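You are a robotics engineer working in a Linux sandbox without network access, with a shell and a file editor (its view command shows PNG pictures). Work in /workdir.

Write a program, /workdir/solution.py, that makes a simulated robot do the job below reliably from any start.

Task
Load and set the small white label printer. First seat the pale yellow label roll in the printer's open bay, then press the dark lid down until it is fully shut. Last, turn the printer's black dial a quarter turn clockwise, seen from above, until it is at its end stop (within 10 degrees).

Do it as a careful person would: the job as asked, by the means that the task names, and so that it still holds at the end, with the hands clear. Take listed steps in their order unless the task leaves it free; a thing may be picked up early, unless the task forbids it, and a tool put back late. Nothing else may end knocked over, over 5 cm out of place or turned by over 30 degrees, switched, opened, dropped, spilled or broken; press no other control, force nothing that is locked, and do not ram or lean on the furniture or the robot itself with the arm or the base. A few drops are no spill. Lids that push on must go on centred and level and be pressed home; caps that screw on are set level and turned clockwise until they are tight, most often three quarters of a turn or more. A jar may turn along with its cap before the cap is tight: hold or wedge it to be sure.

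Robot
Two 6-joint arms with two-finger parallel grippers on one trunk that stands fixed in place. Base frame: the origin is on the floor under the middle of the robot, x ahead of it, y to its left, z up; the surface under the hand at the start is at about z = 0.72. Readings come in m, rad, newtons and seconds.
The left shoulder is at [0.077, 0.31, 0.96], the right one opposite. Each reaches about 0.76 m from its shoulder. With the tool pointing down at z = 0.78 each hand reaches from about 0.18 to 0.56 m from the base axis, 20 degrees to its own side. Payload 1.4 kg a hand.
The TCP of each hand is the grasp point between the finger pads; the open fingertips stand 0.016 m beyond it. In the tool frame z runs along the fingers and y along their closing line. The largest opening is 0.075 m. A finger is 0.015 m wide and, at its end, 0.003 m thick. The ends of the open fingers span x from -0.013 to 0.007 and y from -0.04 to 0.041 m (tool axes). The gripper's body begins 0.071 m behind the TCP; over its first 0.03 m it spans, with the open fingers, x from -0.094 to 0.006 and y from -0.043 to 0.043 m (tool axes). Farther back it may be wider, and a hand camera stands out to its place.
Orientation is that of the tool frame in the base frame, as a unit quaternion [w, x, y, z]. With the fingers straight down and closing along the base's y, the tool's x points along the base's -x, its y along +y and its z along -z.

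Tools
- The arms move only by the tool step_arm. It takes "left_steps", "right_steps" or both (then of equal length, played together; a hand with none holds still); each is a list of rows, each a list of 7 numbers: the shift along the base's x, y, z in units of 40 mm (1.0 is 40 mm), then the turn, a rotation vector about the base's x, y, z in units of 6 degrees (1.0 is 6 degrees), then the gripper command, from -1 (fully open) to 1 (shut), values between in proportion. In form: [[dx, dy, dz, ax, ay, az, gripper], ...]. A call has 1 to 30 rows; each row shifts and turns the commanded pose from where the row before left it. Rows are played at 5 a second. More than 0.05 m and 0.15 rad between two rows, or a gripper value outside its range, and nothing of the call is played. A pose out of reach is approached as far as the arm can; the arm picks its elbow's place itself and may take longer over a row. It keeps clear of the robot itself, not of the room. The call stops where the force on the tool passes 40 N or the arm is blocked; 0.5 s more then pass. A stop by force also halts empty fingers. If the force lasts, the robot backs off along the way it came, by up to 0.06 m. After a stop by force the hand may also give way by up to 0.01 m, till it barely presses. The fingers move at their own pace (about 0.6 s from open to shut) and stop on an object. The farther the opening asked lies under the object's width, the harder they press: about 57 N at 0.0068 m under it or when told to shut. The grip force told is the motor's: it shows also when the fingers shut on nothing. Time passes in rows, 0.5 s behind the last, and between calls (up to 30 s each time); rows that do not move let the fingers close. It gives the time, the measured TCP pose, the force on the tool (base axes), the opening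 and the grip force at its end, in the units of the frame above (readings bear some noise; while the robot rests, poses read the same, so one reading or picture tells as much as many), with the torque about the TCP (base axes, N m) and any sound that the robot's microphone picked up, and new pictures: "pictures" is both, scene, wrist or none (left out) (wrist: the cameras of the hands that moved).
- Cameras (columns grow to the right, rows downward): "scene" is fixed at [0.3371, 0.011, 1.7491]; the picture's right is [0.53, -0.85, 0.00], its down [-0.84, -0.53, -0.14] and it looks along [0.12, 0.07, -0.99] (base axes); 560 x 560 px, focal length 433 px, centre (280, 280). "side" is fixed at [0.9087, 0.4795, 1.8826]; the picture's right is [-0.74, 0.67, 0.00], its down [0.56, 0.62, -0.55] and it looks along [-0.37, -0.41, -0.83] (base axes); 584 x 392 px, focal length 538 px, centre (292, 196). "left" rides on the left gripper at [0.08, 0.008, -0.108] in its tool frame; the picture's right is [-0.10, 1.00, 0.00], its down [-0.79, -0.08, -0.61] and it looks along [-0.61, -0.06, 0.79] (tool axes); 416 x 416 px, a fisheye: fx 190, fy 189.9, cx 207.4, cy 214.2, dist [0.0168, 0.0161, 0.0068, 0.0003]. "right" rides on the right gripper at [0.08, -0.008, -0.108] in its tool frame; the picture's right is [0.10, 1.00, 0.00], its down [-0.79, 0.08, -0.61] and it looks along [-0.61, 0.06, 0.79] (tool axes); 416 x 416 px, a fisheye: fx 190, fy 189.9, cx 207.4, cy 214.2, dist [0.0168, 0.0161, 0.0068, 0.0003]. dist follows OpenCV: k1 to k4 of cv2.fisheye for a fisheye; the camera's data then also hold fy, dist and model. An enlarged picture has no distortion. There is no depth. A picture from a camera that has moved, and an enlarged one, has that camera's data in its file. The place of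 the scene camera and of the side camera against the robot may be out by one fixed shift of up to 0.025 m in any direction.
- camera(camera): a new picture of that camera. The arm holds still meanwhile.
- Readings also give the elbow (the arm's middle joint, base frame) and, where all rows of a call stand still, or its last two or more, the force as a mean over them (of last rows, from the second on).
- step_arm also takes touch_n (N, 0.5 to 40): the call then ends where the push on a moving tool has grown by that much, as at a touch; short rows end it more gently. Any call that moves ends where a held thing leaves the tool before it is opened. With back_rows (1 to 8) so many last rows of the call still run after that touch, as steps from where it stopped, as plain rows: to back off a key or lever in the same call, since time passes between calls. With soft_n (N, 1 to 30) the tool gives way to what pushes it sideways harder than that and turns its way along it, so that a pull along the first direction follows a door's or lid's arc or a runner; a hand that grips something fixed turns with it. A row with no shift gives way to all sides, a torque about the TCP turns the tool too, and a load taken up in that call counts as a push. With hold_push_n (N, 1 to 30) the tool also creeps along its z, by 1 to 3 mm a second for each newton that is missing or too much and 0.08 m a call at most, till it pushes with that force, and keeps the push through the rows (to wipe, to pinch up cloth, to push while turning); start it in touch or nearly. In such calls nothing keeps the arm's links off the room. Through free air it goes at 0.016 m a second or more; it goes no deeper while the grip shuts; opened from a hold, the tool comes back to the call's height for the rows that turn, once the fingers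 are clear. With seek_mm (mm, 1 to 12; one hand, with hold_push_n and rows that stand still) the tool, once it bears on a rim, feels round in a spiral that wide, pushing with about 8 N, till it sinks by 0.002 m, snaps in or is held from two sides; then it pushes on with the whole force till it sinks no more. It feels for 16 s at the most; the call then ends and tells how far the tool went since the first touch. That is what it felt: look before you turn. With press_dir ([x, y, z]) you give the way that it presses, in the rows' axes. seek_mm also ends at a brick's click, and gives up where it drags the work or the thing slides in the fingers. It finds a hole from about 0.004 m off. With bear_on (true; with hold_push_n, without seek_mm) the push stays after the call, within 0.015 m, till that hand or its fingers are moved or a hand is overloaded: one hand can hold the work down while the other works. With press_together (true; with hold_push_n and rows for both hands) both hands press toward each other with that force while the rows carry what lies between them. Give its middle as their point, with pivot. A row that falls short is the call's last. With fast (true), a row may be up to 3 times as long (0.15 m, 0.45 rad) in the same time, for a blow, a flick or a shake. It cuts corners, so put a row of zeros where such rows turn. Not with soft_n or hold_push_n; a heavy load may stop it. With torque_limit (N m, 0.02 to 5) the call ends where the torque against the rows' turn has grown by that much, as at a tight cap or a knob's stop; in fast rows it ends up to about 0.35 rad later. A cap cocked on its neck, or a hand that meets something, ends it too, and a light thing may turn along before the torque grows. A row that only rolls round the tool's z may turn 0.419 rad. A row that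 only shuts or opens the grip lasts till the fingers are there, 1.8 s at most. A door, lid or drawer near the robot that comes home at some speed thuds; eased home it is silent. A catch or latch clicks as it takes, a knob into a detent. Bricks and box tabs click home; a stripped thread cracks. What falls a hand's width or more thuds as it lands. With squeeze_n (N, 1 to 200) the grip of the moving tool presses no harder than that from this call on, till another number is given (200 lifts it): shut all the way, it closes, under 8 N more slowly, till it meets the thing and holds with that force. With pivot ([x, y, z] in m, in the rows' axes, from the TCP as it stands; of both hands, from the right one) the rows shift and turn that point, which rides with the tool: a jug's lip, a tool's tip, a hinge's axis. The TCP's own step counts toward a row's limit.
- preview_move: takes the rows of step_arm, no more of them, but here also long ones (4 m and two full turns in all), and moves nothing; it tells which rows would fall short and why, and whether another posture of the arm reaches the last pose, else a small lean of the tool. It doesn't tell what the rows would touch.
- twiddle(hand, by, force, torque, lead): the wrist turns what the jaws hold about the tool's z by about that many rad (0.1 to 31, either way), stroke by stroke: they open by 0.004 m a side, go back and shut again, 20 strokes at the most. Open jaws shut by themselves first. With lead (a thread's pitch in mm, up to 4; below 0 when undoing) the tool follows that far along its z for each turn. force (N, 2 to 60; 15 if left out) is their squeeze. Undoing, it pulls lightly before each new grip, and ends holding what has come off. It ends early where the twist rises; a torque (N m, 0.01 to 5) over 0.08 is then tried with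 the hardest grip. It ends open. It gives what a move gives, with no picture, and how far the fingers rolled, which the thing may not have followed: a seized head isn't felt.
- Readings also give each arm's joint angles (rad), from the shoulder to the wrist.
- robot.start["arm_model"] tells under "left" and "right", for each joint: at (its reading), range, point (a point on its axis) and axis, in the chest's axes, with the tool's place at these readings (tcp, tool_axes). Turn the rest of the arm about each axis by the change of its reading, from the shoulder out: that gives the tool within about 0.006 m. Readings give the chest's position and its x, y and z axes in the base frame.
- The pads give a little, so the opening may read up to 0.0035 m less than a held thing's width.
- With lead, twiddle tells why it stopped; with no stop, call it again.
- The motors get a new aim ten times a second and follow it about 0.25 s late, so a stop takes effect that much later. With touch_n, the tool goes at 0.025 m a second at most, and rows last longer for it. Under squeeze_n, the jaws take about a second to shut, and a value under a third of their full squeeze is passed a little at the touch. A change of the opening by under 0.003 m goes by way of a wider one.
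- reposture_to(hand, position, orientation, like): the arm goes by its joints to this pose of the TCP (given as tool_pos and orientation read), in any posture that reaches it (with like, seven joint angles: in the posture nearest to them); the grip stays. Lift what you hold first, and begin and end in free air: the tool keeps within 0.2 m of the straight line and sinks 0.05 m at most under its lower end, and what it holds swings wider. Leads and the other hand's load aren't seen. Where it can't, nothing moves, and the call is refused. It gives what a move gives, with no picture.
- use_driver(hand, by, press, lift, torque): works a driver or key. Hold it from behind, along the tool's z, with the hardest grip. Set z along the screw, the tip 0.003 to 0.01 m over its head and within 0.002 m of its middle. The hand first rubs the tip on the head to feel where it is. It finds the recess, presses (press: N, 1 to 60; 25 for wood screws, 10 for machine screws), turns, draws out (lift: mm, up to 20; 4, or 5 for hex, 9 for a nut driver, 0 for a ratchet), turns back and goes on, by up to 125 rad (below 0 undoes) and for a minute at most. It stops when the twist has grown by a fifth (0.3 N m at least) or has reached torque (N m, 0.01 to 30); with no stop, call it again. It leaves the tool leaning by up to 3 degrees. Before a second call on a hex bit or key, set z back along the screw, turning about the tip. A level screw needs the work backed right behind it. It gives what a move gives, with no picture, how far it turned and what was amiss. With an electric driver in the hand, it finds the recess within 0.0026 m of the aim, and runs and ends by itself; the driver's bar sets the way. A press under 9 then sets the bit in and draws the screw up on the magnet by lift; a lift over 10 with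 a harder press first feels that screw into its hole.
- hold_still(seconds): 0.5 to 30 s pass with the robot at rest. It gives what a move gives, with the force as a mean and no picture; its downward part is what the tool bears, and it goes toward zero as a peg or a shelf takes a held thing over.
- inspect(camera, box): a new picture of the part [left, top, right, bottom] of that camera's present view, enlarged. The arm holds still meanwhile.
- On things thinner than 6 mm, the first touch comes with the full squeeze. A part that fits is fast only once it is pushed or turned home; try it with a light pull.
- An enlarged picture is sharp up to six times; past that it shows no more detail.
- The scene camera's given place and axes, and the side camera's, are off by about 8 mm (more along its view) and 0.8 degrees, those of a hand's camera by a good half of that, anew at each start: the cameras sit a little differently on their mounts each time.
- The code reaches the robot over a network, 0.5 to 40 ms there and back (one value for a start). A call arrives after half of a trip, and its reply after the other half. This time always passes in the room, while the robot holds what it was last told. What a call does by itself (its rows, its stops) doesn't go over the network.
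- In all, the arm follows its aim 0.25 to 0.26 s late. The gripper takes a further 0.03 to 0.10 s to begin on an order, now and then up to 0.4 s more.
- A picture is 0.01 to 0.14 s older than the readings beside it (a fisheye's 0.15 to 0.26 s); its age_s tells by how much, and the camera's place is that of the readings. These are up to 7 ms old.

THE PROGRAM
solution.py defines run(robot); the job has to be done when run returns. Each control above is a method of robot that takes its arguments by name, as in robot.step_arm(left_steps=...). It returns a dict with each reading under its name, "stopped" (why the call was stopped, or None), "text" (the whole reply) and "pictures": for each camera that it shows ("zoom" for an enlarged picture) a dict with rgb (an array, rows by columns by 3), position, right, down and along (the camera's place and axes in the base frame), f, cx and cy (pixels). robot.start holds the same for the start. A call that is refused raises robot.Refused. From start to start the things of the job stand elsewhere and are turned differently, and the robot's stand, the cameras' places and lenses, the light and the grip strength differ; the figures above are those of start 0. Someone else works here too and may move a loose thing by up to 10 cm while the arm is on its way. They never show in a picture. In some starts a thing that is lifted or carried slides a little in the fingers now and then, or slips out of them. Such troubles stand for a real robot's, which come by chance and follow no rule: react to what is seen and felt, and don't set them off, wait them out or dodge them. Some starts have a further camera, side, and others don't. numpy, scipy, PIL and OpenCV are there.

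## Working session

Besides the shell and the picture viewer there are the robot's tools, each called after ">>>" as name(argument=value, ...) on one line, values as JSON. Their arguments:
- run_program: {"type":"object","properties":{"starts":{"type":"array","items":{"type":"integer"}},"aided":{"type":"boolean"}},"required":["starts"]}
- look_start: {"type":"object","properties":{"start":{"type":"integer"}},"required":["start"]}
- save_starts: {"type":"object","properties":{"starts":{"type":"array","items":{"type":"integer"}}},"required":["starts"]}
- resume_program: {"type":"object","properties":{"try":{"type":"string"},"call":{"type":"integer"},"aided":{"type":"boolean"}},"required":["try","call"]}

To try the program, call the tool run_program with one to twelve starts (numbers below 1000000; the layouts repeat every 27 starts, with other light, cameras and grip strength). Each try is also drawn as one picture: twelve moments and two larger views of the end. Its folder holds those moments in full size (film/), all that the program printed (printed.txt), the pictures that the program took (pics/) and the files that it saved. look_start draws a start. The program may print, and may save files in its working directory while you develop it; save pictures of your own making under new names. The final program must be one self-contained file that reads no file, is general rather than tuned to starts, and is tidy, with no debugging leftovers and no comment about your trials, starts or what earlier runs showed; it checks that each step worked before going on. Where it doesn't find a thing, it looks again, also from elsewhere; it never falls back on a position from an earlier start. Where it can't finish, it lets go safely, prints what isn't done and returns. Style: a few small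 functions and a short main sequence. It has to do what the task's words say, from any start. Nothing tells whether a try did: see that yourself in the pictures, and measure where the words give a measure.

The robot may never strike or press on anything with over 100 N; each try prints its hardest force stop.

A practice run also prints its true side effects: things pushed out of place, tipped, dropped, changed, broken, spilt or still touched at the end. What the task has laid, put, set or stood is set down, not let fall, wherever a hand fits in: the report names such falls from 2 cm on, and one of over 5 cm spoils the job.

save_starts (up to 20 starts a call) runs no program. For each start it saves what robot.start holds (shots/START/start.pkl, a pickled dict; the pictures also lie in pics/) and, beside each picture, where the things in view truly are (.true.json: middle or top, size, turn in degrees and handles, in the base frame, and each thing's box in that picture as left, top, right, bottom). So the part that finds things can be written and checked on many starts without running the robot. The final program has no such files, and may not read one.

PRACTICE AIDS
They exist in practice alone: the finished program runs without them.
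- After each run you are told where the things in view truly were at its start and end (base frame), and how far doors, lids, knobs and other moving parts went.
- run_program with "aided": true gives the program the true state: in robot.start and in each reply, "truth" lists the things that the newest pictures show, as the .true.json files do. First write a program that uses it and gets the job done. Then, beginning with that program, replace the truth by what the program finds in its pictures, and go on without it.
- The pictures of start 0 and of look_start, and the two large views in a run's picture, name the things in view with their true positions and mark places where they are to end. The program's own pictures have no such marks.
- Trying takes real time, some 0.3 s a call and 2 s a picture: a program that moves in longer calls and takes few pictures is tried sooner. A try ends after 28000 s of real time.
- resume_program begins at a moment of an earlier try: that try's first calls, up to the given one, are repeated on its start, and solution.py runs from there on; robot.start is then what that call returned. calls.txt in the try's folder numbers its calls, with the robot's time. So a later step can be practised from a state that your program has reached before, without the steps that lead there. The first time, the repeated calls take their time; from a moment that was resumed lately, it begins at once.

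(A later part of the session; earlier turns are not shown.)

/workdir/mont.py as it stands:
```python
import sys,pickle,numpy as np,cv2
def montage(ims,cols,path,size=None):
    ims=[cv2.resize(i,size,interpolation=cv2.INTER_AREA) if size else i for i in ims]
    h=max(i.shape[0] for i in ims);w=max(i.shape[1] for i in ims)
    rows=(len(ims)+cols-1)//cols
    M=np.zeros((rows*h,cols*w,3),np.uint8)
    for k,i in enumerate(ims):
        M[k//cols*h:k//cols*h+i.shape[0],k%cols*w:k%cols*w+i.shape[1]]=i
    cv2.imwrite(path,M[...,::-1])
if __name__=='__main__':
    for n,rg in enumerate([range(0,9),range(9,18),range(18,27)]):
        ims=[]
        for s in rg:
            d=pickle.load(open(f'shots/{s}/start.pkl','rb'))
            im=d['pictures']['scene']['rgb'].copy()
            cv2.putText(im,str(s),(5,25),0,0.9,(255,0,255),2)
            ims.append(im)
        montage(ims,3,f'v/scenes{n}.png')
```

View /workdir/v/z.png

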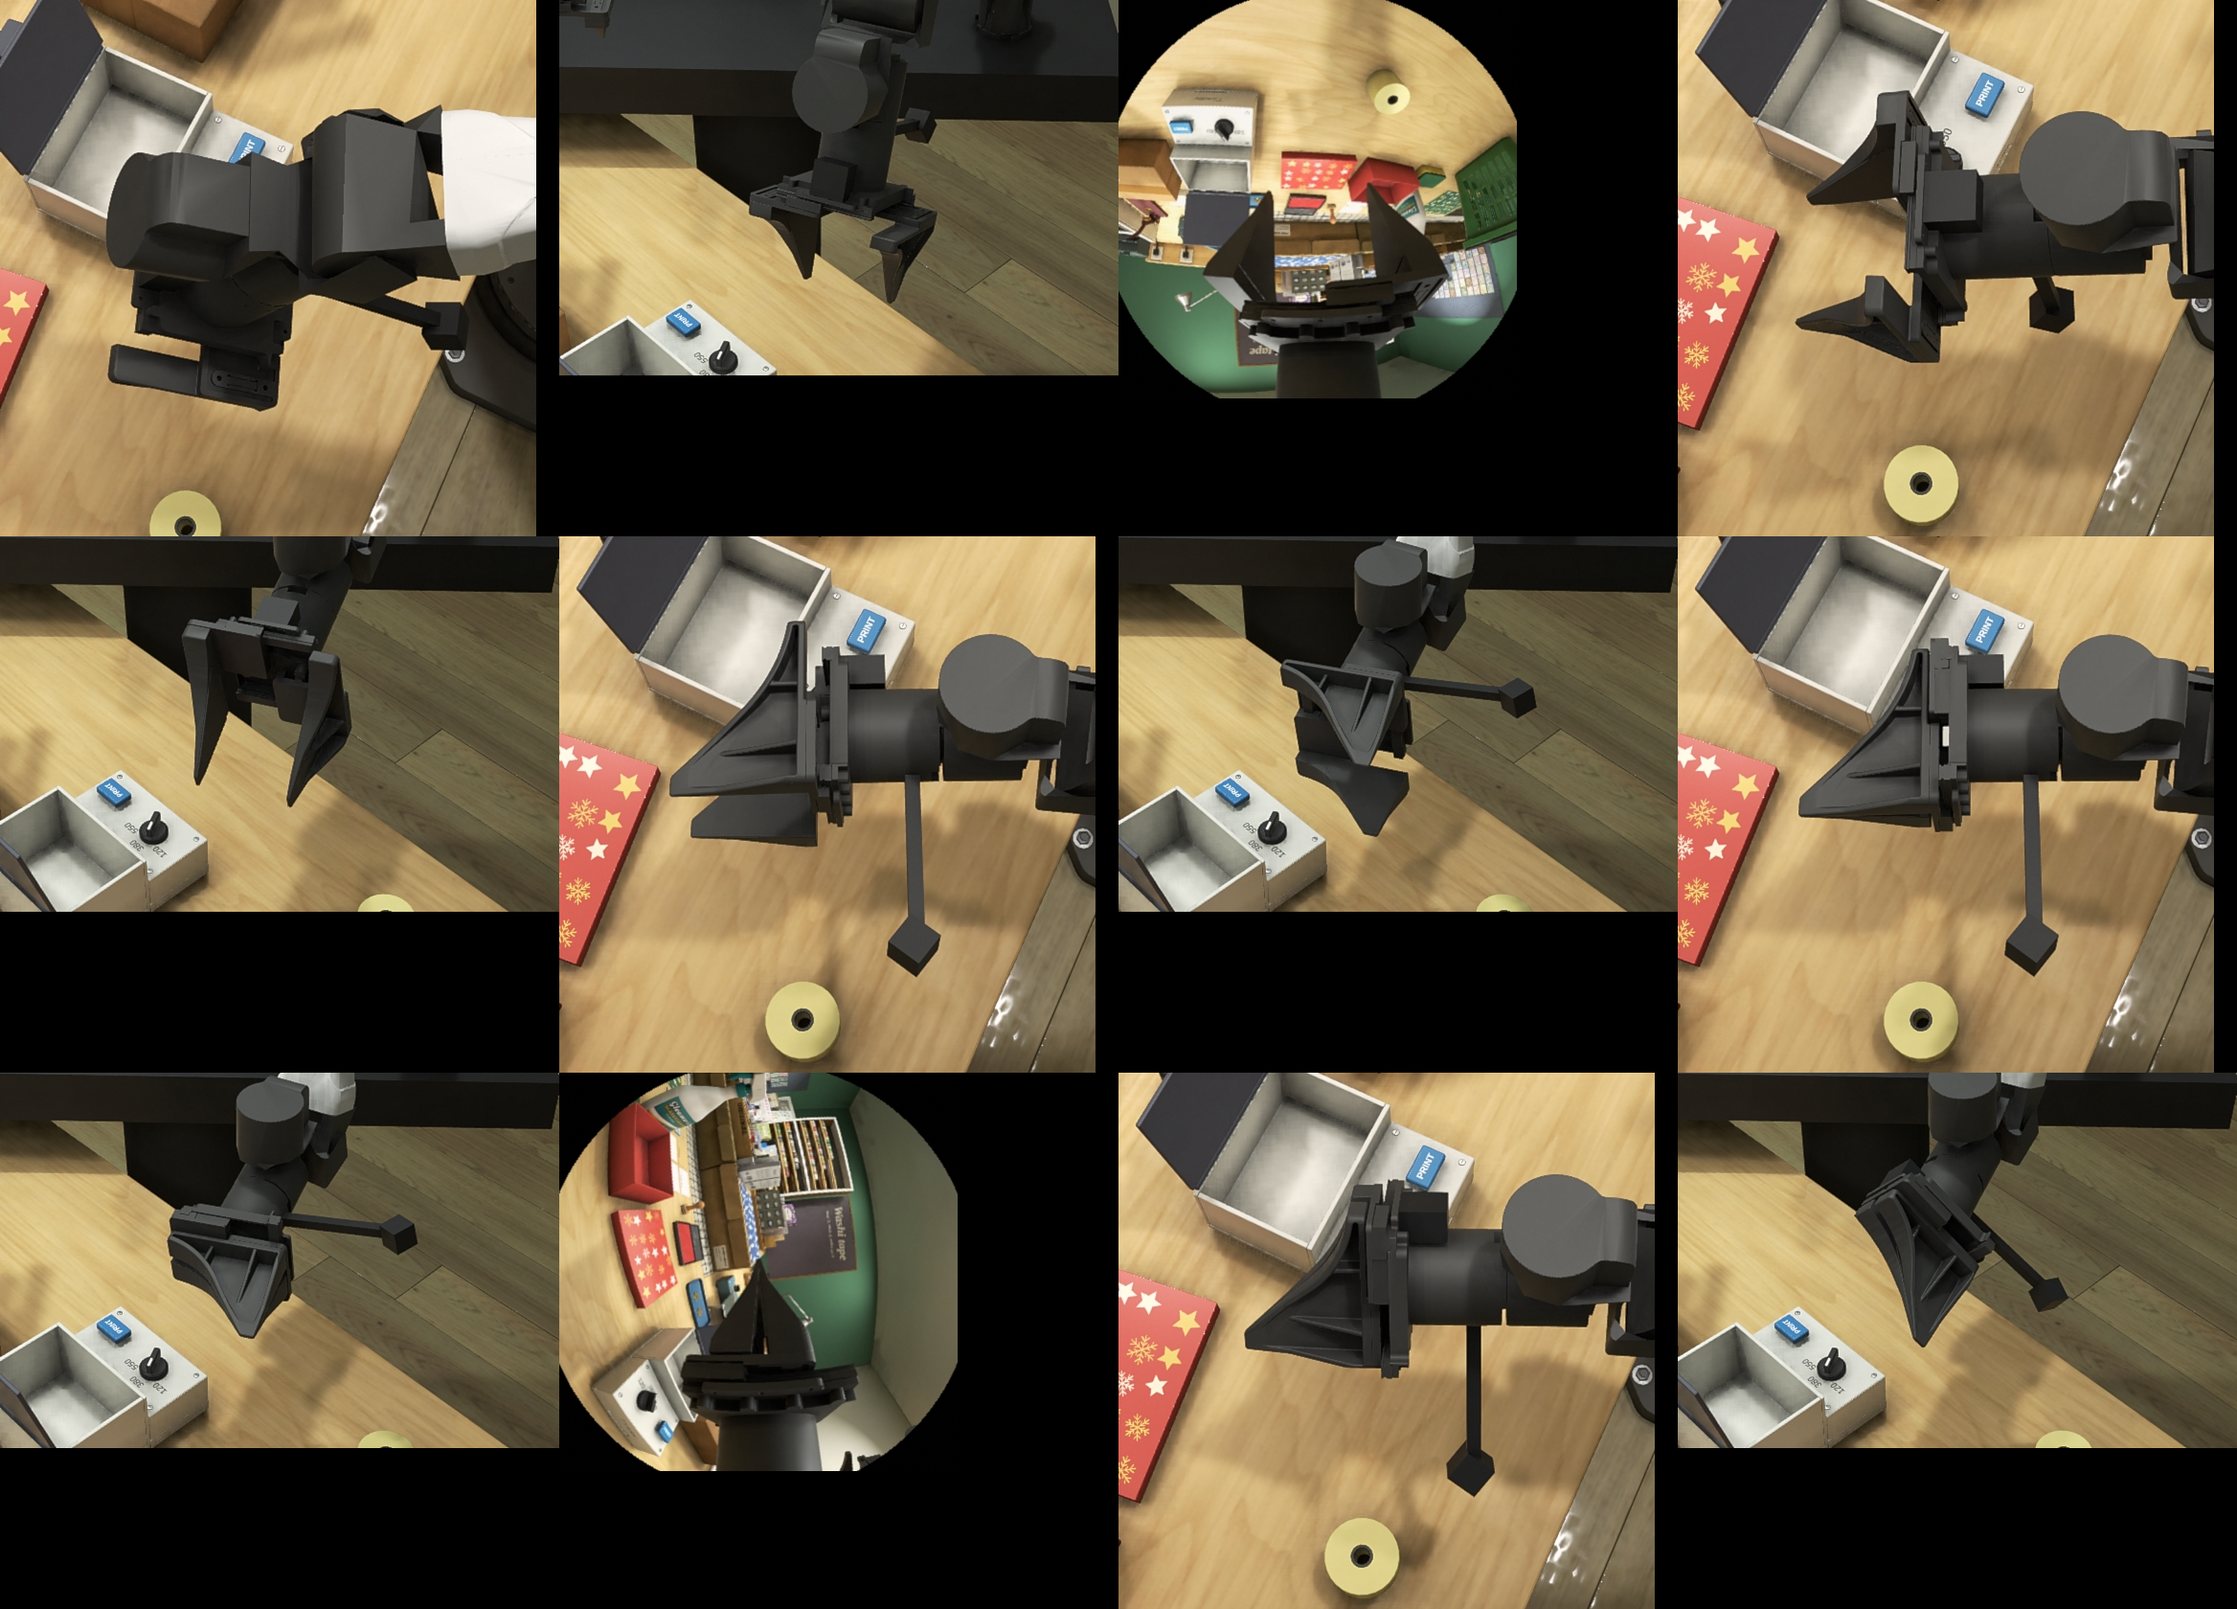

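```bash
cd /workdir; cat > solution.py <<'E'
import numpy as np,pickle
from scipy.spatial.transform import Rotation as Rot
def proj(p,X):
    d=np.array(X)-p['position']
    c=np.array([d@p['right'],d@p['down'],d@p['along']])
    if 'dist' in p:
        r=np.hypot(c[0],c[1]);th=np.arctan2(r,c[2]);k=p['dist']
        td=th*(1+k[0]*th**2+k[1]*th**4+k[2]*th**6+k[3]*th**8)
        return p['cx']+p['f']*td*c[0]/r,p['cy']+p['f']*td*c[1]/r,np.linalg.norm(c)
    return p['cx']+p['f']*c[0]/c[2],p['cy']+p['f']*c[1]/c[2],c[2]
def ori(head,tilt,lean=0):
    R0=np.diag([-1.,1,-1])
    return (Rot.from_euler('z',head,degrees=True)*Rot.from_euler('y',-tilt,degrees=True)*Rot.from_euler('x',lean,degrees=True)).as_matrix()@R0
def pose(r,s):
    q=r[s+'_orientation']
    return np.array(r[s+'_tool_pos']),Rot.from_quat([*q[1:],q[0]]).as_matrix()
def run(robot):
    last=[robot.start];log=[]
    T={t['name']:t for t in robot.start['truth']}
    cmd={s:pose(robot.start,s) for s in ('left','right')}
    def show(tag,s):
        r=last[0];p,Q=pose(r,s);x,R=cmd[s]
        print(tag,'t',r['time'],p,'err',np.round((p-x)*1000,1),np.round(np.degrees(Rot.from_matrix(Q@R.T).as_rotvec()),1),r[s+'_force'],r[s+'_gripper_width'],r[s+'_joint angles'],r['stopped'])
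    def go(x,R,g=-1,s='left',**kw):
        p,Q=cmd[s]
        d=np.array(x)-p;w=Rot.from_matrix(R@Q.T).as_rotvec()
        n=int(max(np.linalg.norm(d)/0.03,np.linalg.norm(w)/0.1))+1
        last[0]=robot.step_arm(**{s+'_steps':[[*(d/n/0.04),*(w/n/np.radians(6)),g]]*n+[[0]*6+[g]]*2},**kw)
        cmd[s]=(np.array(x),R)
        show('go',s)
    def zoom(cam,p,X,r,tag):
        u,v,z=proj(p,X);h=r*p['f']/z
        H,W=p['rgb'].shape[:2]
        box=[max(0,int(u-h)),max(0,int(v-h)),min(W,int(u+h)),min(H,int(v+h))]
        res=robot.inspect(camera=cam,box=box)
        z=res['pictures']['zoom']
        log.append(dict(tag=tag,cam=cam,pic=z,read=last[0],box=box,zoom=True))
        if cam=='left':print(box,res['text'],{k:v for k,v in z.items() if k!='rgb'})
    def look(s,X,r,tag):
        p=robot.camera(camera=s)['pictures'][s]
        log.append(dict(tag=tag,cam=s,pic=p,read=last[0],zoom=False))
        zoom(s,p,X,r,tag)
    P=np.array(T['price label printer']['centre']);roll=np.array(T['label roll']['centre']);bay=np.array(T['label roll bay']['top']);dial=np.array(T['price dial']['centre'])
    for cam in ('scene','side'):
        if cam in robot.start['pictures']:zoom(cam,robot.start['pictures'][cam],P+[0,0,.03],.15,'printer')
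    hd=np.degrees(np.arctan2(roll[1]-.3,roll[0]-.06))
    u=np.array([np.cos(np.radians(hd)),np.sin(np.radians(hd)),0])
    R=ori(hd,42)
    go(roll+[0,0,.14]-.06*u,R);look('left',roll,.06,'roll_far')
    go(roll+[0,0,.06]-.04*u,R);look('left',roll,.06,'roll_near')
    x=cmd['left'][0]
    for k in range(1,6):go(x+[0,0,.001*k],R)
    for k in range(4,-3,-1):go(x+[0,0,.001*k],R)
    go(x+[0,0,.1],R)
    R=ori(-42,45);yp=np.array([.707,-.707,0])
    go(bay+[0,0,.17]-.08*yp,R);look('left',P,.15,'bay_far')
    go(bay+[0,0,.115]-.01*yp,R);look('left',P,.11,'bay_near')
    go(bay+[0,0,.17]-.08*yp,R)
    go(dial+[0,0,.07],ori(-15,33),g=-.0);look('left',P,.13,'dial')
    zoom('left',log[-2]['pic'],dial,.05,'dial_zoom')
    go(dial+[-.1,.1,.2],ori(-15,20),g=-1)
    go(robot.start['left_tool_pos'],ori(0,0))
    go(bay+[-.05,-.08,.24],ori(10,35),s='right');look('right',P,.15,'lid')
    for e in log:e['read']={k:v for k,v in e['read'].items() if k!='pictures'}
    pickle.dump(dict(log=log,truth=T,start=robot.start),open('log.pkl','wb'))
E
```

```text
(no output)
```

>>> run_program(starts=[3,15], aided=true)

```text
start 3: the program ran to its end; ended at 37 s after 37 calls; force stops 0; side effects: none; picture: runs/005_start3/film.png
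truly, at the start (base frame, m): label roll middle [0.614, 0.219, 0.742], turned -36.0 degrees; label roll bay top [0.571, -0.076, 0.732], turned -135.0 degrees; label roll lid middle [0.616, -0.121, 0.855], turned to 105.0 degrees (shut 0.0, open 105.0); price dial middle [0.525, 0.005, 0.777], turned to -30.0 degrees (shut -60.0, open 60.0); parcel middle [0.453, -0.269, 0.755], turned -138.0 degrees; print key middle [0.479, -0.037, 0.777], slid to -0.0 (shut 0.0, open 0.002); marker pen middle [0.323, -0.358, 0.729], turned -60.0 degrees; price label printer middle [0.546, -0.05, 0.759], turned -135.0 degrees; pen pot middle [0.405, -0.444, 0.769], turned -135.0 degrees; price label printer cord middle [0.61, -0.145, 0.751]; price label printer plug middle [0.629, -0.191, 0.741], turned -135.0 degrees; empty tape core middle [0.545, -0.403, 0.73], turned -135.0 degrees
truly, at the end (base frame, m): label roll middle [0.614, 0.219, 0.742], turned -36.0 degrees; label roll bay top [0.571, -0.076, 0.732], turned -135.0 degrees; label roll lid middle [0.616, -0.121, 0.855], turned to 105.0 degrees (shut 0.0, open 105.0); price dial middle [0.525, 0.005, 0.777], turned to -30.0 degrees (shut -60.0, open 60.0); print key middle [0.479, -0.037, 0.777], slid to -0.0 (shut 0.0, open 0.002); price label printer cord middle [0.61, -0.145, 0.751]; price label printer plug middle [0.629, -0.191, 0.741], turned -135.0 degrees; parcel middle [0.453, -0.269, 0.755], turned -138.0 degrees; price label printer middle [0.546, -0.05, 0.759], turned -135.0 degrees; memo block middle [0.67, -0.288, 0.731], turned -131.0 degrees; memo block middle [0.607, -0.352, 0.731], turned -138.0 degrees; two-unit coin middle [0.751, -0.213, 0.725], turned -105.0 degrees; empty tape core middle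 [0.545, -0.403, 0.73], turned -135.0 degrees; coin dish middle [0.765, -0.199, 0.727], turned -135.0 degrees; two-unit coin middle [0.783, -0.182, 0.725], turned -135.0 degrees; marker pen middle [0.323, -0.358, 0.729], turned -60.0 degrees
truly, parts that move: label roll lid turns from 0 (shut) to 105 (open) degrees: 105 at the start, 105 to 105 on the way, 105 at the end; price dial turns from -60 (shut) to 60 (open) degrees: -30 at the start, -30 to -30 on the way, -30 at the end; print key slides from 0 (shut) to 2 (open) mm: -0 at the start, -0 to -0 on the way, -0 at the end; spray bottle trigger turns from 0 (shut) to 20 (open) degrees: -0 at the start, -0 to -0 on the way, -0 at the end
.805 ] err [-0.3  0.5  5. ] [ 0.  -0.4 -0.1] [-2.1, -0.6, 0.8] 0.075 [0.145, 0.691, 0.0, 1.765, -0.052, 1.571, -0.003] None
go t 20.6 [0.5709 0.2256 0.8917] err [ -3.5   0.8 -10.3] [ 0.2  1.  -0.1] [-1.7, 0.8, -2.5] 0.075 [0.145, 0.536, 0.0, 1.62, 0.272, 1.569, -0.003] None
go t 23.3 [ 0.5138 -0.0176  0.9067] err [-0.6  1.8  4.7] [-0.3 -0.4  0.6] [-5.1, 4.0, 0.1] 0.075 [0.59, 0.613, 0.0, 1.478, 0.26, 1.477, -0.094] None
[81, 0, 315, 209] 0.51 times; it has an f, cx and cy of its own {'position': array([0.4199, 0.0761, 0.9258]), 'right': array([0.7083, 0.7025, 0.0692]), 'down': array([ 0.0353, -0.133 ,  0.9905]), 'along': array([ 0.705 , -0.6991, -0.1189]), 'f': 97.0, 'cx': 207.8, 'cy': 207.8, 'age_s': 0.224}
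go t 24.9 [ 0.5647 -0.0683  0.8546] err [0.8 0.6 7.6] [-0.3 -0.9 -0.2] [-6.6, 5.1, 0.3] 0.075 [0.614, 0.969, 0.0, 1.068, 0.307, 1.489, -0.089] None
[61, 0, 329, 212] 0.51 times; it has an f, cx and cy of its own {'position': array([0.4721, 0.0266, 0.8728]), 'right': array([0.7176, 0.6924, 0.0757]), 'down': array([ 0.024 , -0.1334,  0.9908]), 'along': array([ 0.6961, -0.7091, -0.1124]), 'f': 97.0, 'cx': 207.8, 'cy': 207.8, 'age_s': 0.214}
go t 26.5 [ 0.5126 -0.0212  0.8985] err [-1.8 -1.8 -3.5] [0.7 0.4 0.2] [3.5, -2.7, -0.1] 0.075 [0.599, 0.639, 0.0, 1.457, 0.279, 1.484, -0.098] None
go t 28.6 [0.5236 0.0033 0.8508] err [-1.4 -1.7  3.8] [-0.2 -0.5 -0.4] [-9.2, 5.6, -0.1] 0.038 [0.602, 0.826, 0.0, 1.237, 0.518, 1.752, 0.281] None
[51, 33, 277, 259] 0.82 times; it has an f, cx and cy of its own {'position': array([0.4052, 0.0448, 0.8972]), 'right': array([0.3404, 0.9389, 0.0516]), 'down': array([ 0.2859, -0.1556,  0.9455]), 'along': array([ 0.8957, -0.3072, -0.3214]), 'f': 155.0, 'cx': 332.1, 'cy': 332.1, 'age_s': 0.235}
[149, 77, 258, 186] 2.94 times; it has an f, cx and cy of its own {'position': array([0.4053, 0.045 , 0.8972]), 'right': array([0.3401, 0.9389, 0.0516]), 'down': array([ 0.2859, -0.1555,  0.9455]), 'along': array([ 0.8958, -0.3069, -0.3214]), 'f': 558.1, 'cx': 223.0, 'cy': 499.4, 'age_s': 0.208}
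go t 31.1 [0.4242 0.1047 0.972 ] err [-0.8 -0.3 -5. ] [ 0.5  0.2 -0.1] [3.8, -2.7, 1.1] 0.0748 [0.503, 0.401, 0.0, 1.37, 1.037, 1.656, 0.225] None
go t 34.6 [0.2653 0.4559 1.0001] err [-1.6  0.4 -0.2] [ 0.  -0.5 -0.1] [-1.9, -1.6, -1.4] 0.0748 [-0.56, 0.079, 0.0, 1.663, 1.393, 1.566, -0.562] None
go t 37.1 [ 0.5167 -0.1538  0.9726] err [-4.3  2.2  0.6] [ 0.3  0.3 -0.1] [-4.1, 0.0, -2.8] 0.0749 [0.326, 0.417, 0.0, 1.417, 0.705, 1.653, 0.131] None

start 15: the program ran to its end; ended at 37 s after 37 calls; force stops 0; side effects: none; picture: runs/005_start15/film.png
truly, at the start (base frame, m): label roll middle [0.584, 0.157, 0.742], turned -114.0 degrees; label roll bay top [0.571, -0.006, 0.732], turned -135.0 degrees; label roll lid middle [0.616, -0.05, 0.855], turned to 105.0 degrees (shut 0.0, open 105.0); price dial middle [0.525, 0.076, 0.777], turned to -30.0 degrees (shut -60.0, open 60.0); parcel middle [0.453, -0.198, 0.755], turned -138.0 degrees; marker pen middle [0.323, -0.288, 0.729], turned -60.0 degrees; print key middle [0.479, 0.033, 0.777], slid to -0.0 (shut 0.0, open 0.002); pen pot middle [0.405, -0.373, 0.769], turned -135.0 degrees; price label printer middle [0.546, 0.02, 0.759], turned -135.0 degrees; price label printer cord middle [0.61, -0.074, 0.751]; empty tape core middle [0.545, -0.332, 0.73], turned -135.0 degrees; price label printer plug middle [0.629, -0.12, 0.741], turned -135.0 degrees; memo block middle [0.607, -0.281, 0.731], turned -138.0 degrees
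truly, at the end (base frame, m): label roll middle [0.584, 0.157, 0.742], turned -114.0 degrees; label roll bay top [0.571, -0.006, 0.732], turned -135.0 degrees; label roll lid middle [0.616, -0.05, 0.855], turned to 105.0 degrees (shut 0.0, open 105.0); price dial middle [0.525, 0.076, 0.777], turned to -30.0 degrees (shut -60.0, open 60.0); print key middle [0.479, 0.033, 0.777], slid to -0.0 (shut 0.0, open 0.002); price label printer cord middle [0.61, -0.074, 0.751]; parcel middle [0.453, -0.198, 0.755], turned -138.0 degrees; price label printer plug middle [0.629, -0.12, 0.741], turned -135.0 degrees; price label printer middle [0.546, 0.02, 0.759], turned -135.0 degrees; memo block middle [0.67, -0.218, 0.731], turned -131.0 degrees; memo block middle [0.607, -0.281, 0.731], turned -138.0 degrees; empty tape core middle [0.545, -0.332, 0.73], turned -135.0 degrees; two-unit coin middle [0.751, -0.143, 0.725], turned -105.0 degrees; coin dish middle [0.765, -0.129, 0.727], turned -135.0 degrees; two-unit coin middle [0.783, -0.111, 0.725], turned -135.0 degrees; marker pen middle [0.323, -0.288, 0.729], turned -60.0 degrees
truly, parts that move: label roll lid turns from 0 (shut) to 105 (open) degrees: 105 at the start, 105 to 105 on the way, 105 at the end; price dial turns from -60 (shut) to 60 (open) degrees: -30 at the start, -30 to -30 on the way, -30 at the end; print key slides from 0 (shut) to 2 (open) mm: -0 at the start, -0 to -0 on the way, -0 at the end
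0.5441 0.1678 0.8029] err [-1.3  0.3  2.9] [ 0.1 -0.   0. ] [-2.1, 0.8, 1.9] 0.0749 [0.267, 0.646, 0.0, 1.852, -0.089, 1.573, 0.0] None
go t 21.1 [0.5422 0.1677 0.8914] err [ -3.2   0.2 -10.6] [ 0.3  1.  -0. ] [-0.3, 0.2, -1.5] 0.0749 [0.267, 0.476, 0.0, 1.712, 0.237, 1.573, 0.0] None
go t 23.0 [0.5138 0.0528 0.9034] err [-0.6  2.2  1.4] [-0.2 -0.1  0.5] [-3.9, 1.2, 0.8] 0.0749 [0.454, 0.492, 0.0, 1.676, 0.206, 1.377, -0.192] None
[82, 0, 317, 213] 0.51 times; it has an f, cx and cy of its own {'position': array([0.419 , 0.146 , 0.9233]), 'right': array([0.7118, 0.6992, 0.0667]), 'down': array([ 0.0416, -0.1367,  0.9898]), 'along': array([ 0.7011, -0.7018, -0.1264]), 'f': 97.0, 'cx': 207.8, 'cy': 207.8, 'age_s': 0.249}
go t 24.6 [0.5626 0.0018 0.8494] err [-1.3  0.7  2.4] [-0.3 -0.1 -0.4] [-5.2, 2.2, 0.4] 0.0749 [0.499, 0.813, 0.0, 1.365, 0.187, 1.4, -0.168] None
[66, 0, 336, 221] 0.51 times; it has an f, cx and cy of its own {'position': array([0.4687, 0.0966, 0.8692]), 'right': array([0.7212, 0.6895, 0.0672]), 'down': array([ 0.038 , -0.1363,  0.99  ]), 'along': array([ 0.6917, -0.7114, -0.1245]), 'f': 97.0, 'cx': 207.8, 'cy': 207.8, 'age_s': 0.235}
go t 26.2 [0.5161 0.0475 0.8998] err [ 1.7 -3.1 -2.2] [-0.4 -0.3  0.3] [4.2, -1.9, 0.4] 0.0749 [0.461, 0.508, 0.0, 1.667, 0.19, 1.382, -0.188] None
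go t 28.3 [0.5252 0.0762 0.8495] err [0.2 0.2 2.5] [-0.2 -0.5 -0.3] [-3.8, 2.9, 0.3] 0.0382 [0.469, 0.681, 0.0, 1.499, 0.386, 1.681, 0.169] None
[49, 35, 275, 261] 0.82 times; it has an f, cx and cy of its own {'position': array([0.4051, 0.1167, 0.8957]), 'right': array([0.3427, 0.9379, 0.0542]), 'down': array([ 0.2864, -0.1592,  0.9447]), 'along': array([ 0.8947, -0.3083, -0.3232]), 'f': 156.3, 'cx': 334.9, 'cy': 334.9, 'age_s': 0.255}
[148, 78, 258, 188] 2.92 times; it has an f, cx and cy of its own {'position': array([0.4051, 0.1167, 0.8957]), 'right': array([0.3427, 0.9379, 0.0542]), 'down': array([ 0.2864, -0.1592,  0.9448]), 'along': array([ 0.8947, -0.3083, -0.3232]), 'f': 555.7, 'cx': 224.7, 'cy': 492.9, 'age_s': 0.228}
go t 30.8 [0.4238 0.1757 0.9718] err [-1.2 -0.3 -5.2] [0.3 0.3 0.1] [-2.8, 0.7, -3.8] 0.0751 [0.335, 0.281, 0.0, 1.532, 0.988, 1.6, 0.068] None
go t 34.1 [0.2541 0.4726 0.999 ] err [ 0.  -2.1 -2.4] [ 0.1 -0.5  0.2] [-2.5, -0.6, -2.5] 0.0751 [-0.63, 0.079, 0.0, 1.667, 1.388, 1.567, -0.625] None
go t 36.6 [ 0.5166 -0.0858  0.9734] err [-4.4  0.2  1.4] [0.1 0.7 0. ] [-4.2, -1.5, -2.0] 0.075 [0.471, 0.543, 0.0, 1.223, 0.796, 1.733, 0.248] None
```

```bash
cd /workdir; cut -c1-200 runs/005_start3/printed.txt | head -22; ls runs/005_start3; python3 -c "
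from mont import *
L=pickle.load(open('runs/005_start3/log.pkl','rb'))['log']
montage([e['pic']['rgb'] for e in L[2:]],5,'v/z.png',None)"
```

```text
go t 3.7 [0.5522 0.2289 0.8844] err [-2.4  1.2  2.4] [-0.  -0.2 -0. ] [-1.6, 1.6, 0.9] 0.075 [0.143, 0.466, 0.0, 1.768, 0.171, 1.569, -0.003] None
[158, 66, 247, 155] 3.28 times; it has an f, cx and cy of its own {'position': array([0.4239, 0.2556, 0.9114]), 'right': array([0.2164, 0.9742, 0.0648]), 'down': array([ 0.1603, -0.1009,  0.9819]), 'a
go t 5.3 [0.57   0.2255 0.8031] err [-4.4  0.7  1.1] [ 0.2  0.4 -0.1] [-4.6, 1.0, 1.3] 0.075 [0.145, 0.688, 0.0, 1.772, -0.044, 1.571, -0.003] None
[148, 102, 264, 218] 3.09 times; it has an f, cx and cy of its own {'position': array([0.442 , 0.2524, 0.8312]), 'right': array([0.2171, 0.9739, 0.0654]), 'down': array([ 0.1689, -0.1035,  0.9802]), '
go t 6.5 [0.5701 0.2254 0.8031] err [-4.3  0.6  0.1] [ 0.1  0.3 -0.1] [-4.0, -0.1, 1.4] 0.075 [0.145, 0.688, 0.0, 1.772, -0.044, 1.571, -0.003] None
go t 7.6 [0.5708 0.2259 0.8039] err [-3.6  1.1 -0.1] [ 0.1  0.2 -0.1] [-3.8, 0.8, 0.7] 0.075 [0.145, 0.688, 0.0, 1.77, -0.044, 1.571, -0.003] None
go t 8.7 [0.5723 0.2252 0.8053] err [-2.1  0.4  0.3] [ 0.1  0.  -0.1] [-3.0, 1.6, 0.4] 0.075 [0.145, 0.688, 0.0, 1.765, -0.044, 1.571, -0.003] None
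go t 9.8 [0.5723 0.2251 0.8054] err [-2.1  0.3 -0.6] [ 0.1  0.  -0.1] [-2.8, 0.4, 0.5] 0.075 [0.145, 0.688, 0.0, 1.765, -0.044, 1.571, -0.003] None
go t 11.0 [0.5724 0.2251 0.8055] err [-2.   0.3 -1.5] [ 0.1  0.  -0.1] [-2.6, 0.8, 0.8] 0.075 [0.145, 0.688, 0.0, 1.765, -0.044, 1.571, -0.003] None
go t 12.1 [0.5725 0.2251 0.8056] err [-1.9  0.3 -0.4] [ 0.  -0.1 -0.1] [-2.5, 1.0, 0.2] 0.075 [0.145, 0.688, 0.0, 1.765, -0.044, 1.571, -0.003] None
go t 13.2 [0.5725 0.225  0.8055] err [-1.9  0.2  0.5] [ 0.  -0.1 -0.1] [-3.2, 1.3, 1.1] 0.075 [0.145, 0.688, 0.0, 1.765, -0.044, 1.571, -0.003] None
go t 14.4 [0.5726 0.225  0.8055] err [-1.8  0.2  1.5] [ 0.  -0.1 -0.1] [-2.4, 1.0, 0.2] 0.075 [0.145, 0.688, 0.0, 1.765, -0.044, 1.571, -0.003] None
go t 15.5 [0.5726 0.2249 0.8054] err [-1.8  0.1  2.4] [ 0.  -0.1 -0.1] [-2.7, 0.8, 0.4] 0.075 [0.145, 0.688, 0.0, 1.765, -0.044, 1.571, -0.003] None
go t 16.6 [0.5737 0.2251 0.8058] err [-0.7  0.3  3.8] [ 0.  -0.3 -0.1] [-1.4, 0.5, 1.9] 0.075 [0.145, 0.688, 0.0, 1.765, -0.049, 1.571, -0.003] None
go t 17.8 [0.574  0.2251 0.8059] err [-0.4  0.3  4.9] [ 0.  -0.4 -0.1] [-1.5, 0.2, 1.9] 0.075 [0.145, 0.688, 0.0, 1.765, -0.051, 1.571, -0.003] None
go t 18.9 [0.5741 0.2253 0.805 ] err [-0.3  0.5  5. ] [ 0.  -0.4 -0.1] [-2.1, -0.6, 0.8] 0.075 [0.145, 0.691, 0.0, 1.765, -0.052, 1.571, -0.003] None
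go t 20.6 [0.5709 0.2256 0.8917] err [ -3.5   0.8 -10.3] [ 0.2  1.  -0.1] [-1.7, 0.8, -2.5] 0.075 [0.145, 0.536, 0.0, 1.62, 0.272, 1.569, -0.003] None
go t 23.3 [ 0.5138 -0.0176  0.9067] err [-0.6  1.8  4.7] [-0.3 -0.4  0.6] [-5.1, 4.0, 0.1] 0.075 [0.59, 0.613, 0.0, 1.478, 0.26, 1.477, -0.094] None
[81, 0, 315, 209] 0.51 times; it has an f, cx and cy of its own {'position': array([0.4199, 0.0761, 0.9258]), 'right': array([0.7083, 0.7025, 0.0692]), 'down': array([ 0.0353, -0.133 ,  0.9905]), 'alo
go t 24.9 [ 0.5647 -0.0683  0.8546] err [0.8 0.6 7.6] [-0.3 -0.9 -0.2] [-6.6, 5.1, 0.3] 0.075 [0.614, 0.969, 0.0, 1.068, 0.307, 1.489, -0.089] None
[61, 0, 329, 212] 0.51 times; it has an f, cx and cy of its own {'position': array([0.4721, 0.0266, 0.8728]), 'right': array([0.7176, 0.6924, 0.0757]), 'down': array([ 0.024 , -0.1334,  0.9908]), 'alo
go t 26.5 [ 0.5126 -0.0212  0.8985] err [-1.8 -1.8 -3.5] [0.7 0.4 0.2] [3.5, -2.7, -0.1] 0.075 [0.599, 0.639, 0.0, 1.457, 0.279, 1.484, -0.098] None
calls.txt
film
film.png
log.pkl
pics
printed.txt
solution.py
```

View /workdir/v/z.png

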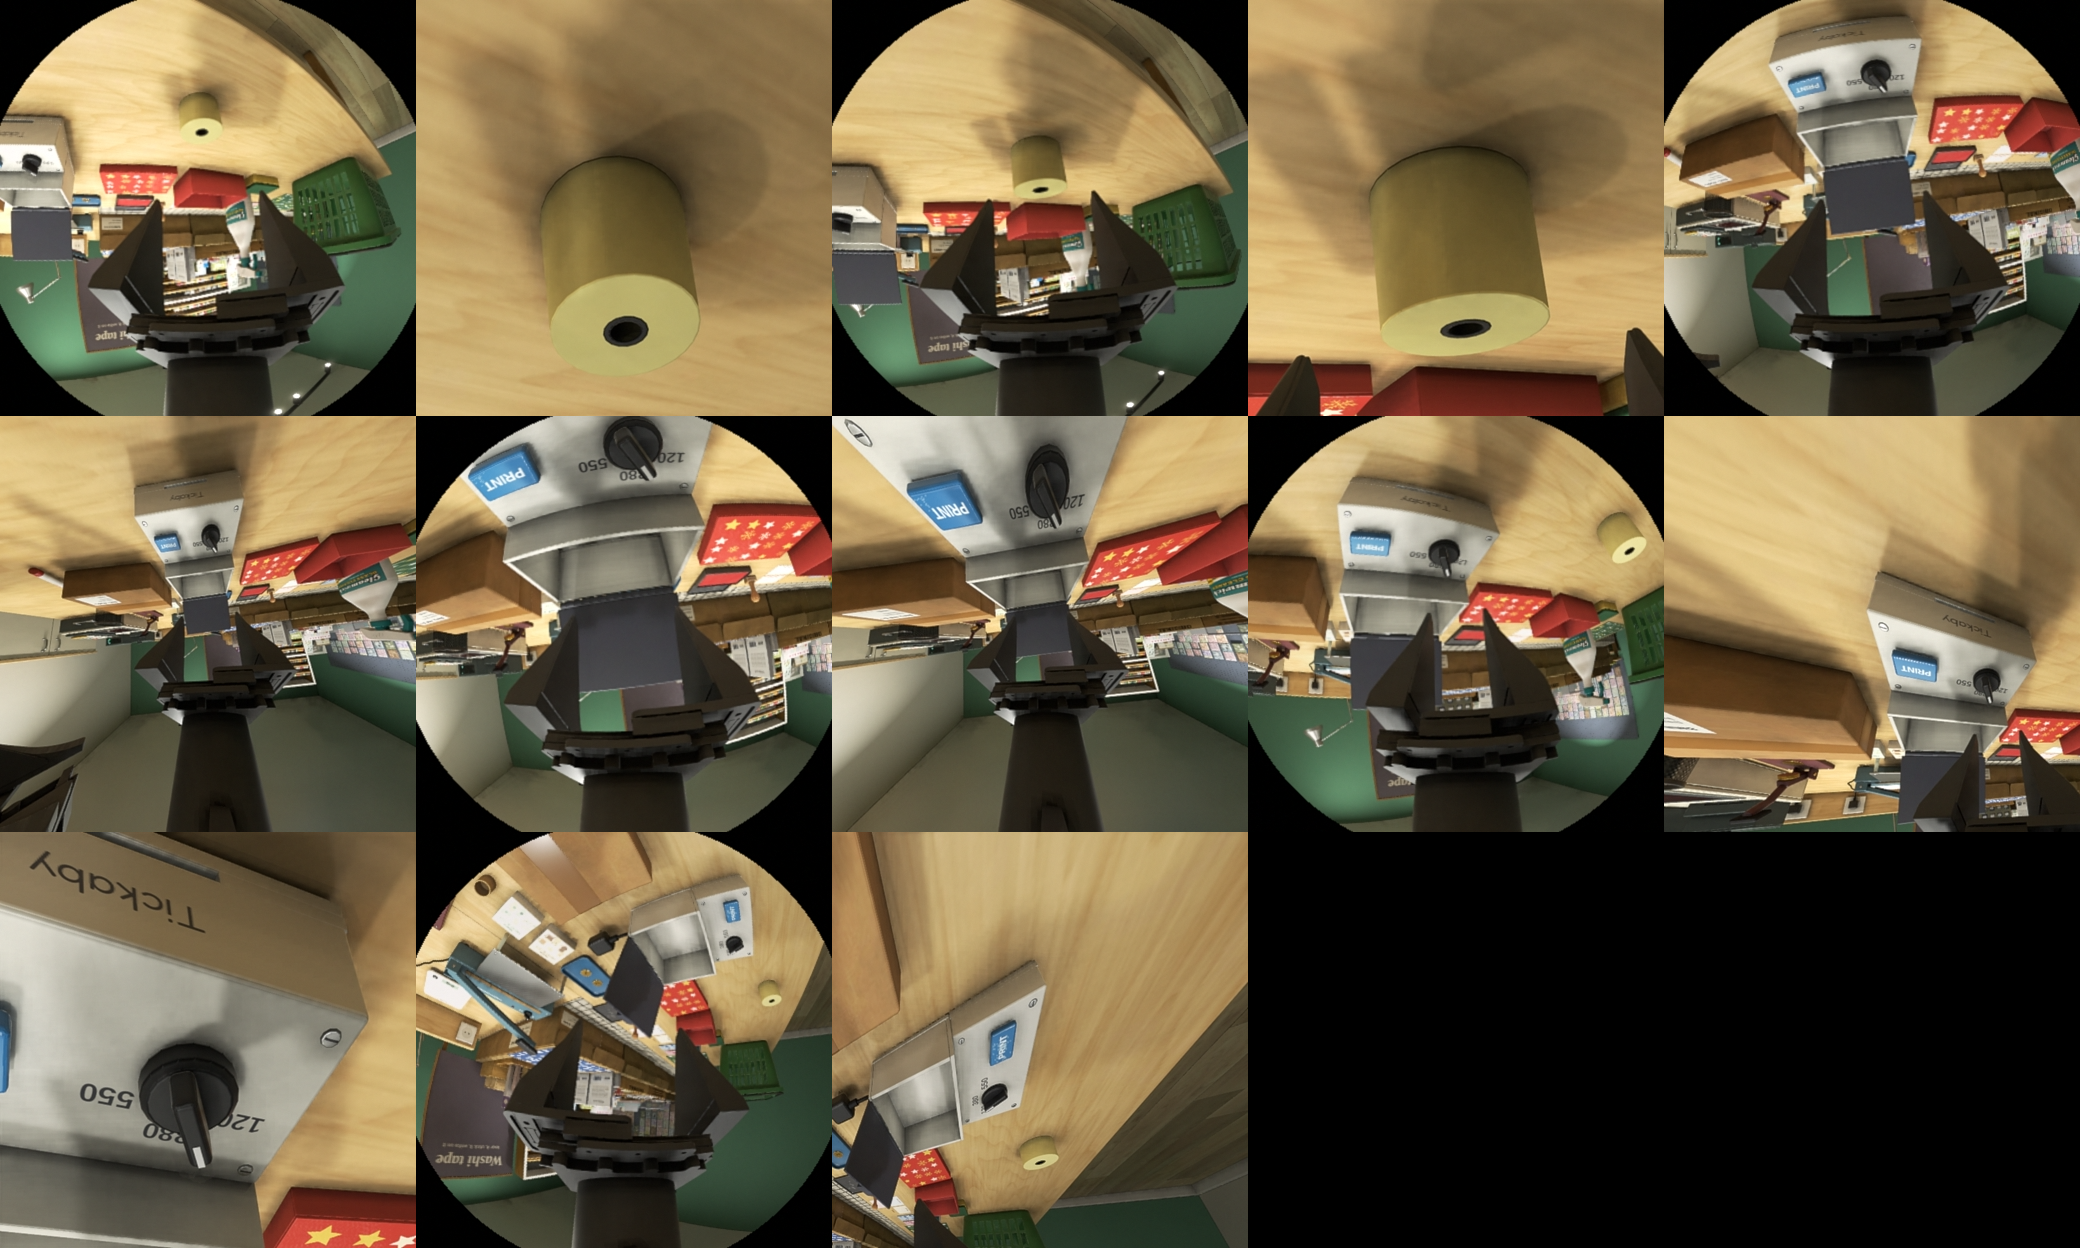

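```bash
cd /workdir; python3 -c "
from mont import *
ims=[]
for s in (3,15):
    L=pickle.load(open(f'runs/005_start{s}/log.pkl','rb'))['log']
    for e in L[:2]:
        print(e['pic']['rgb'].shape)
        ims.append(cv2.resize(e['pic']['rgb'],None,fx=1.6,fy=1.6,interpolation=cv2.INTER_CUBIC))
montage(ims,2,'v/z.png',None)"
```

```text
(560, 560, 3)
(392, 584, 3)
(560, 560, 3)
(392, 584, 3)
```

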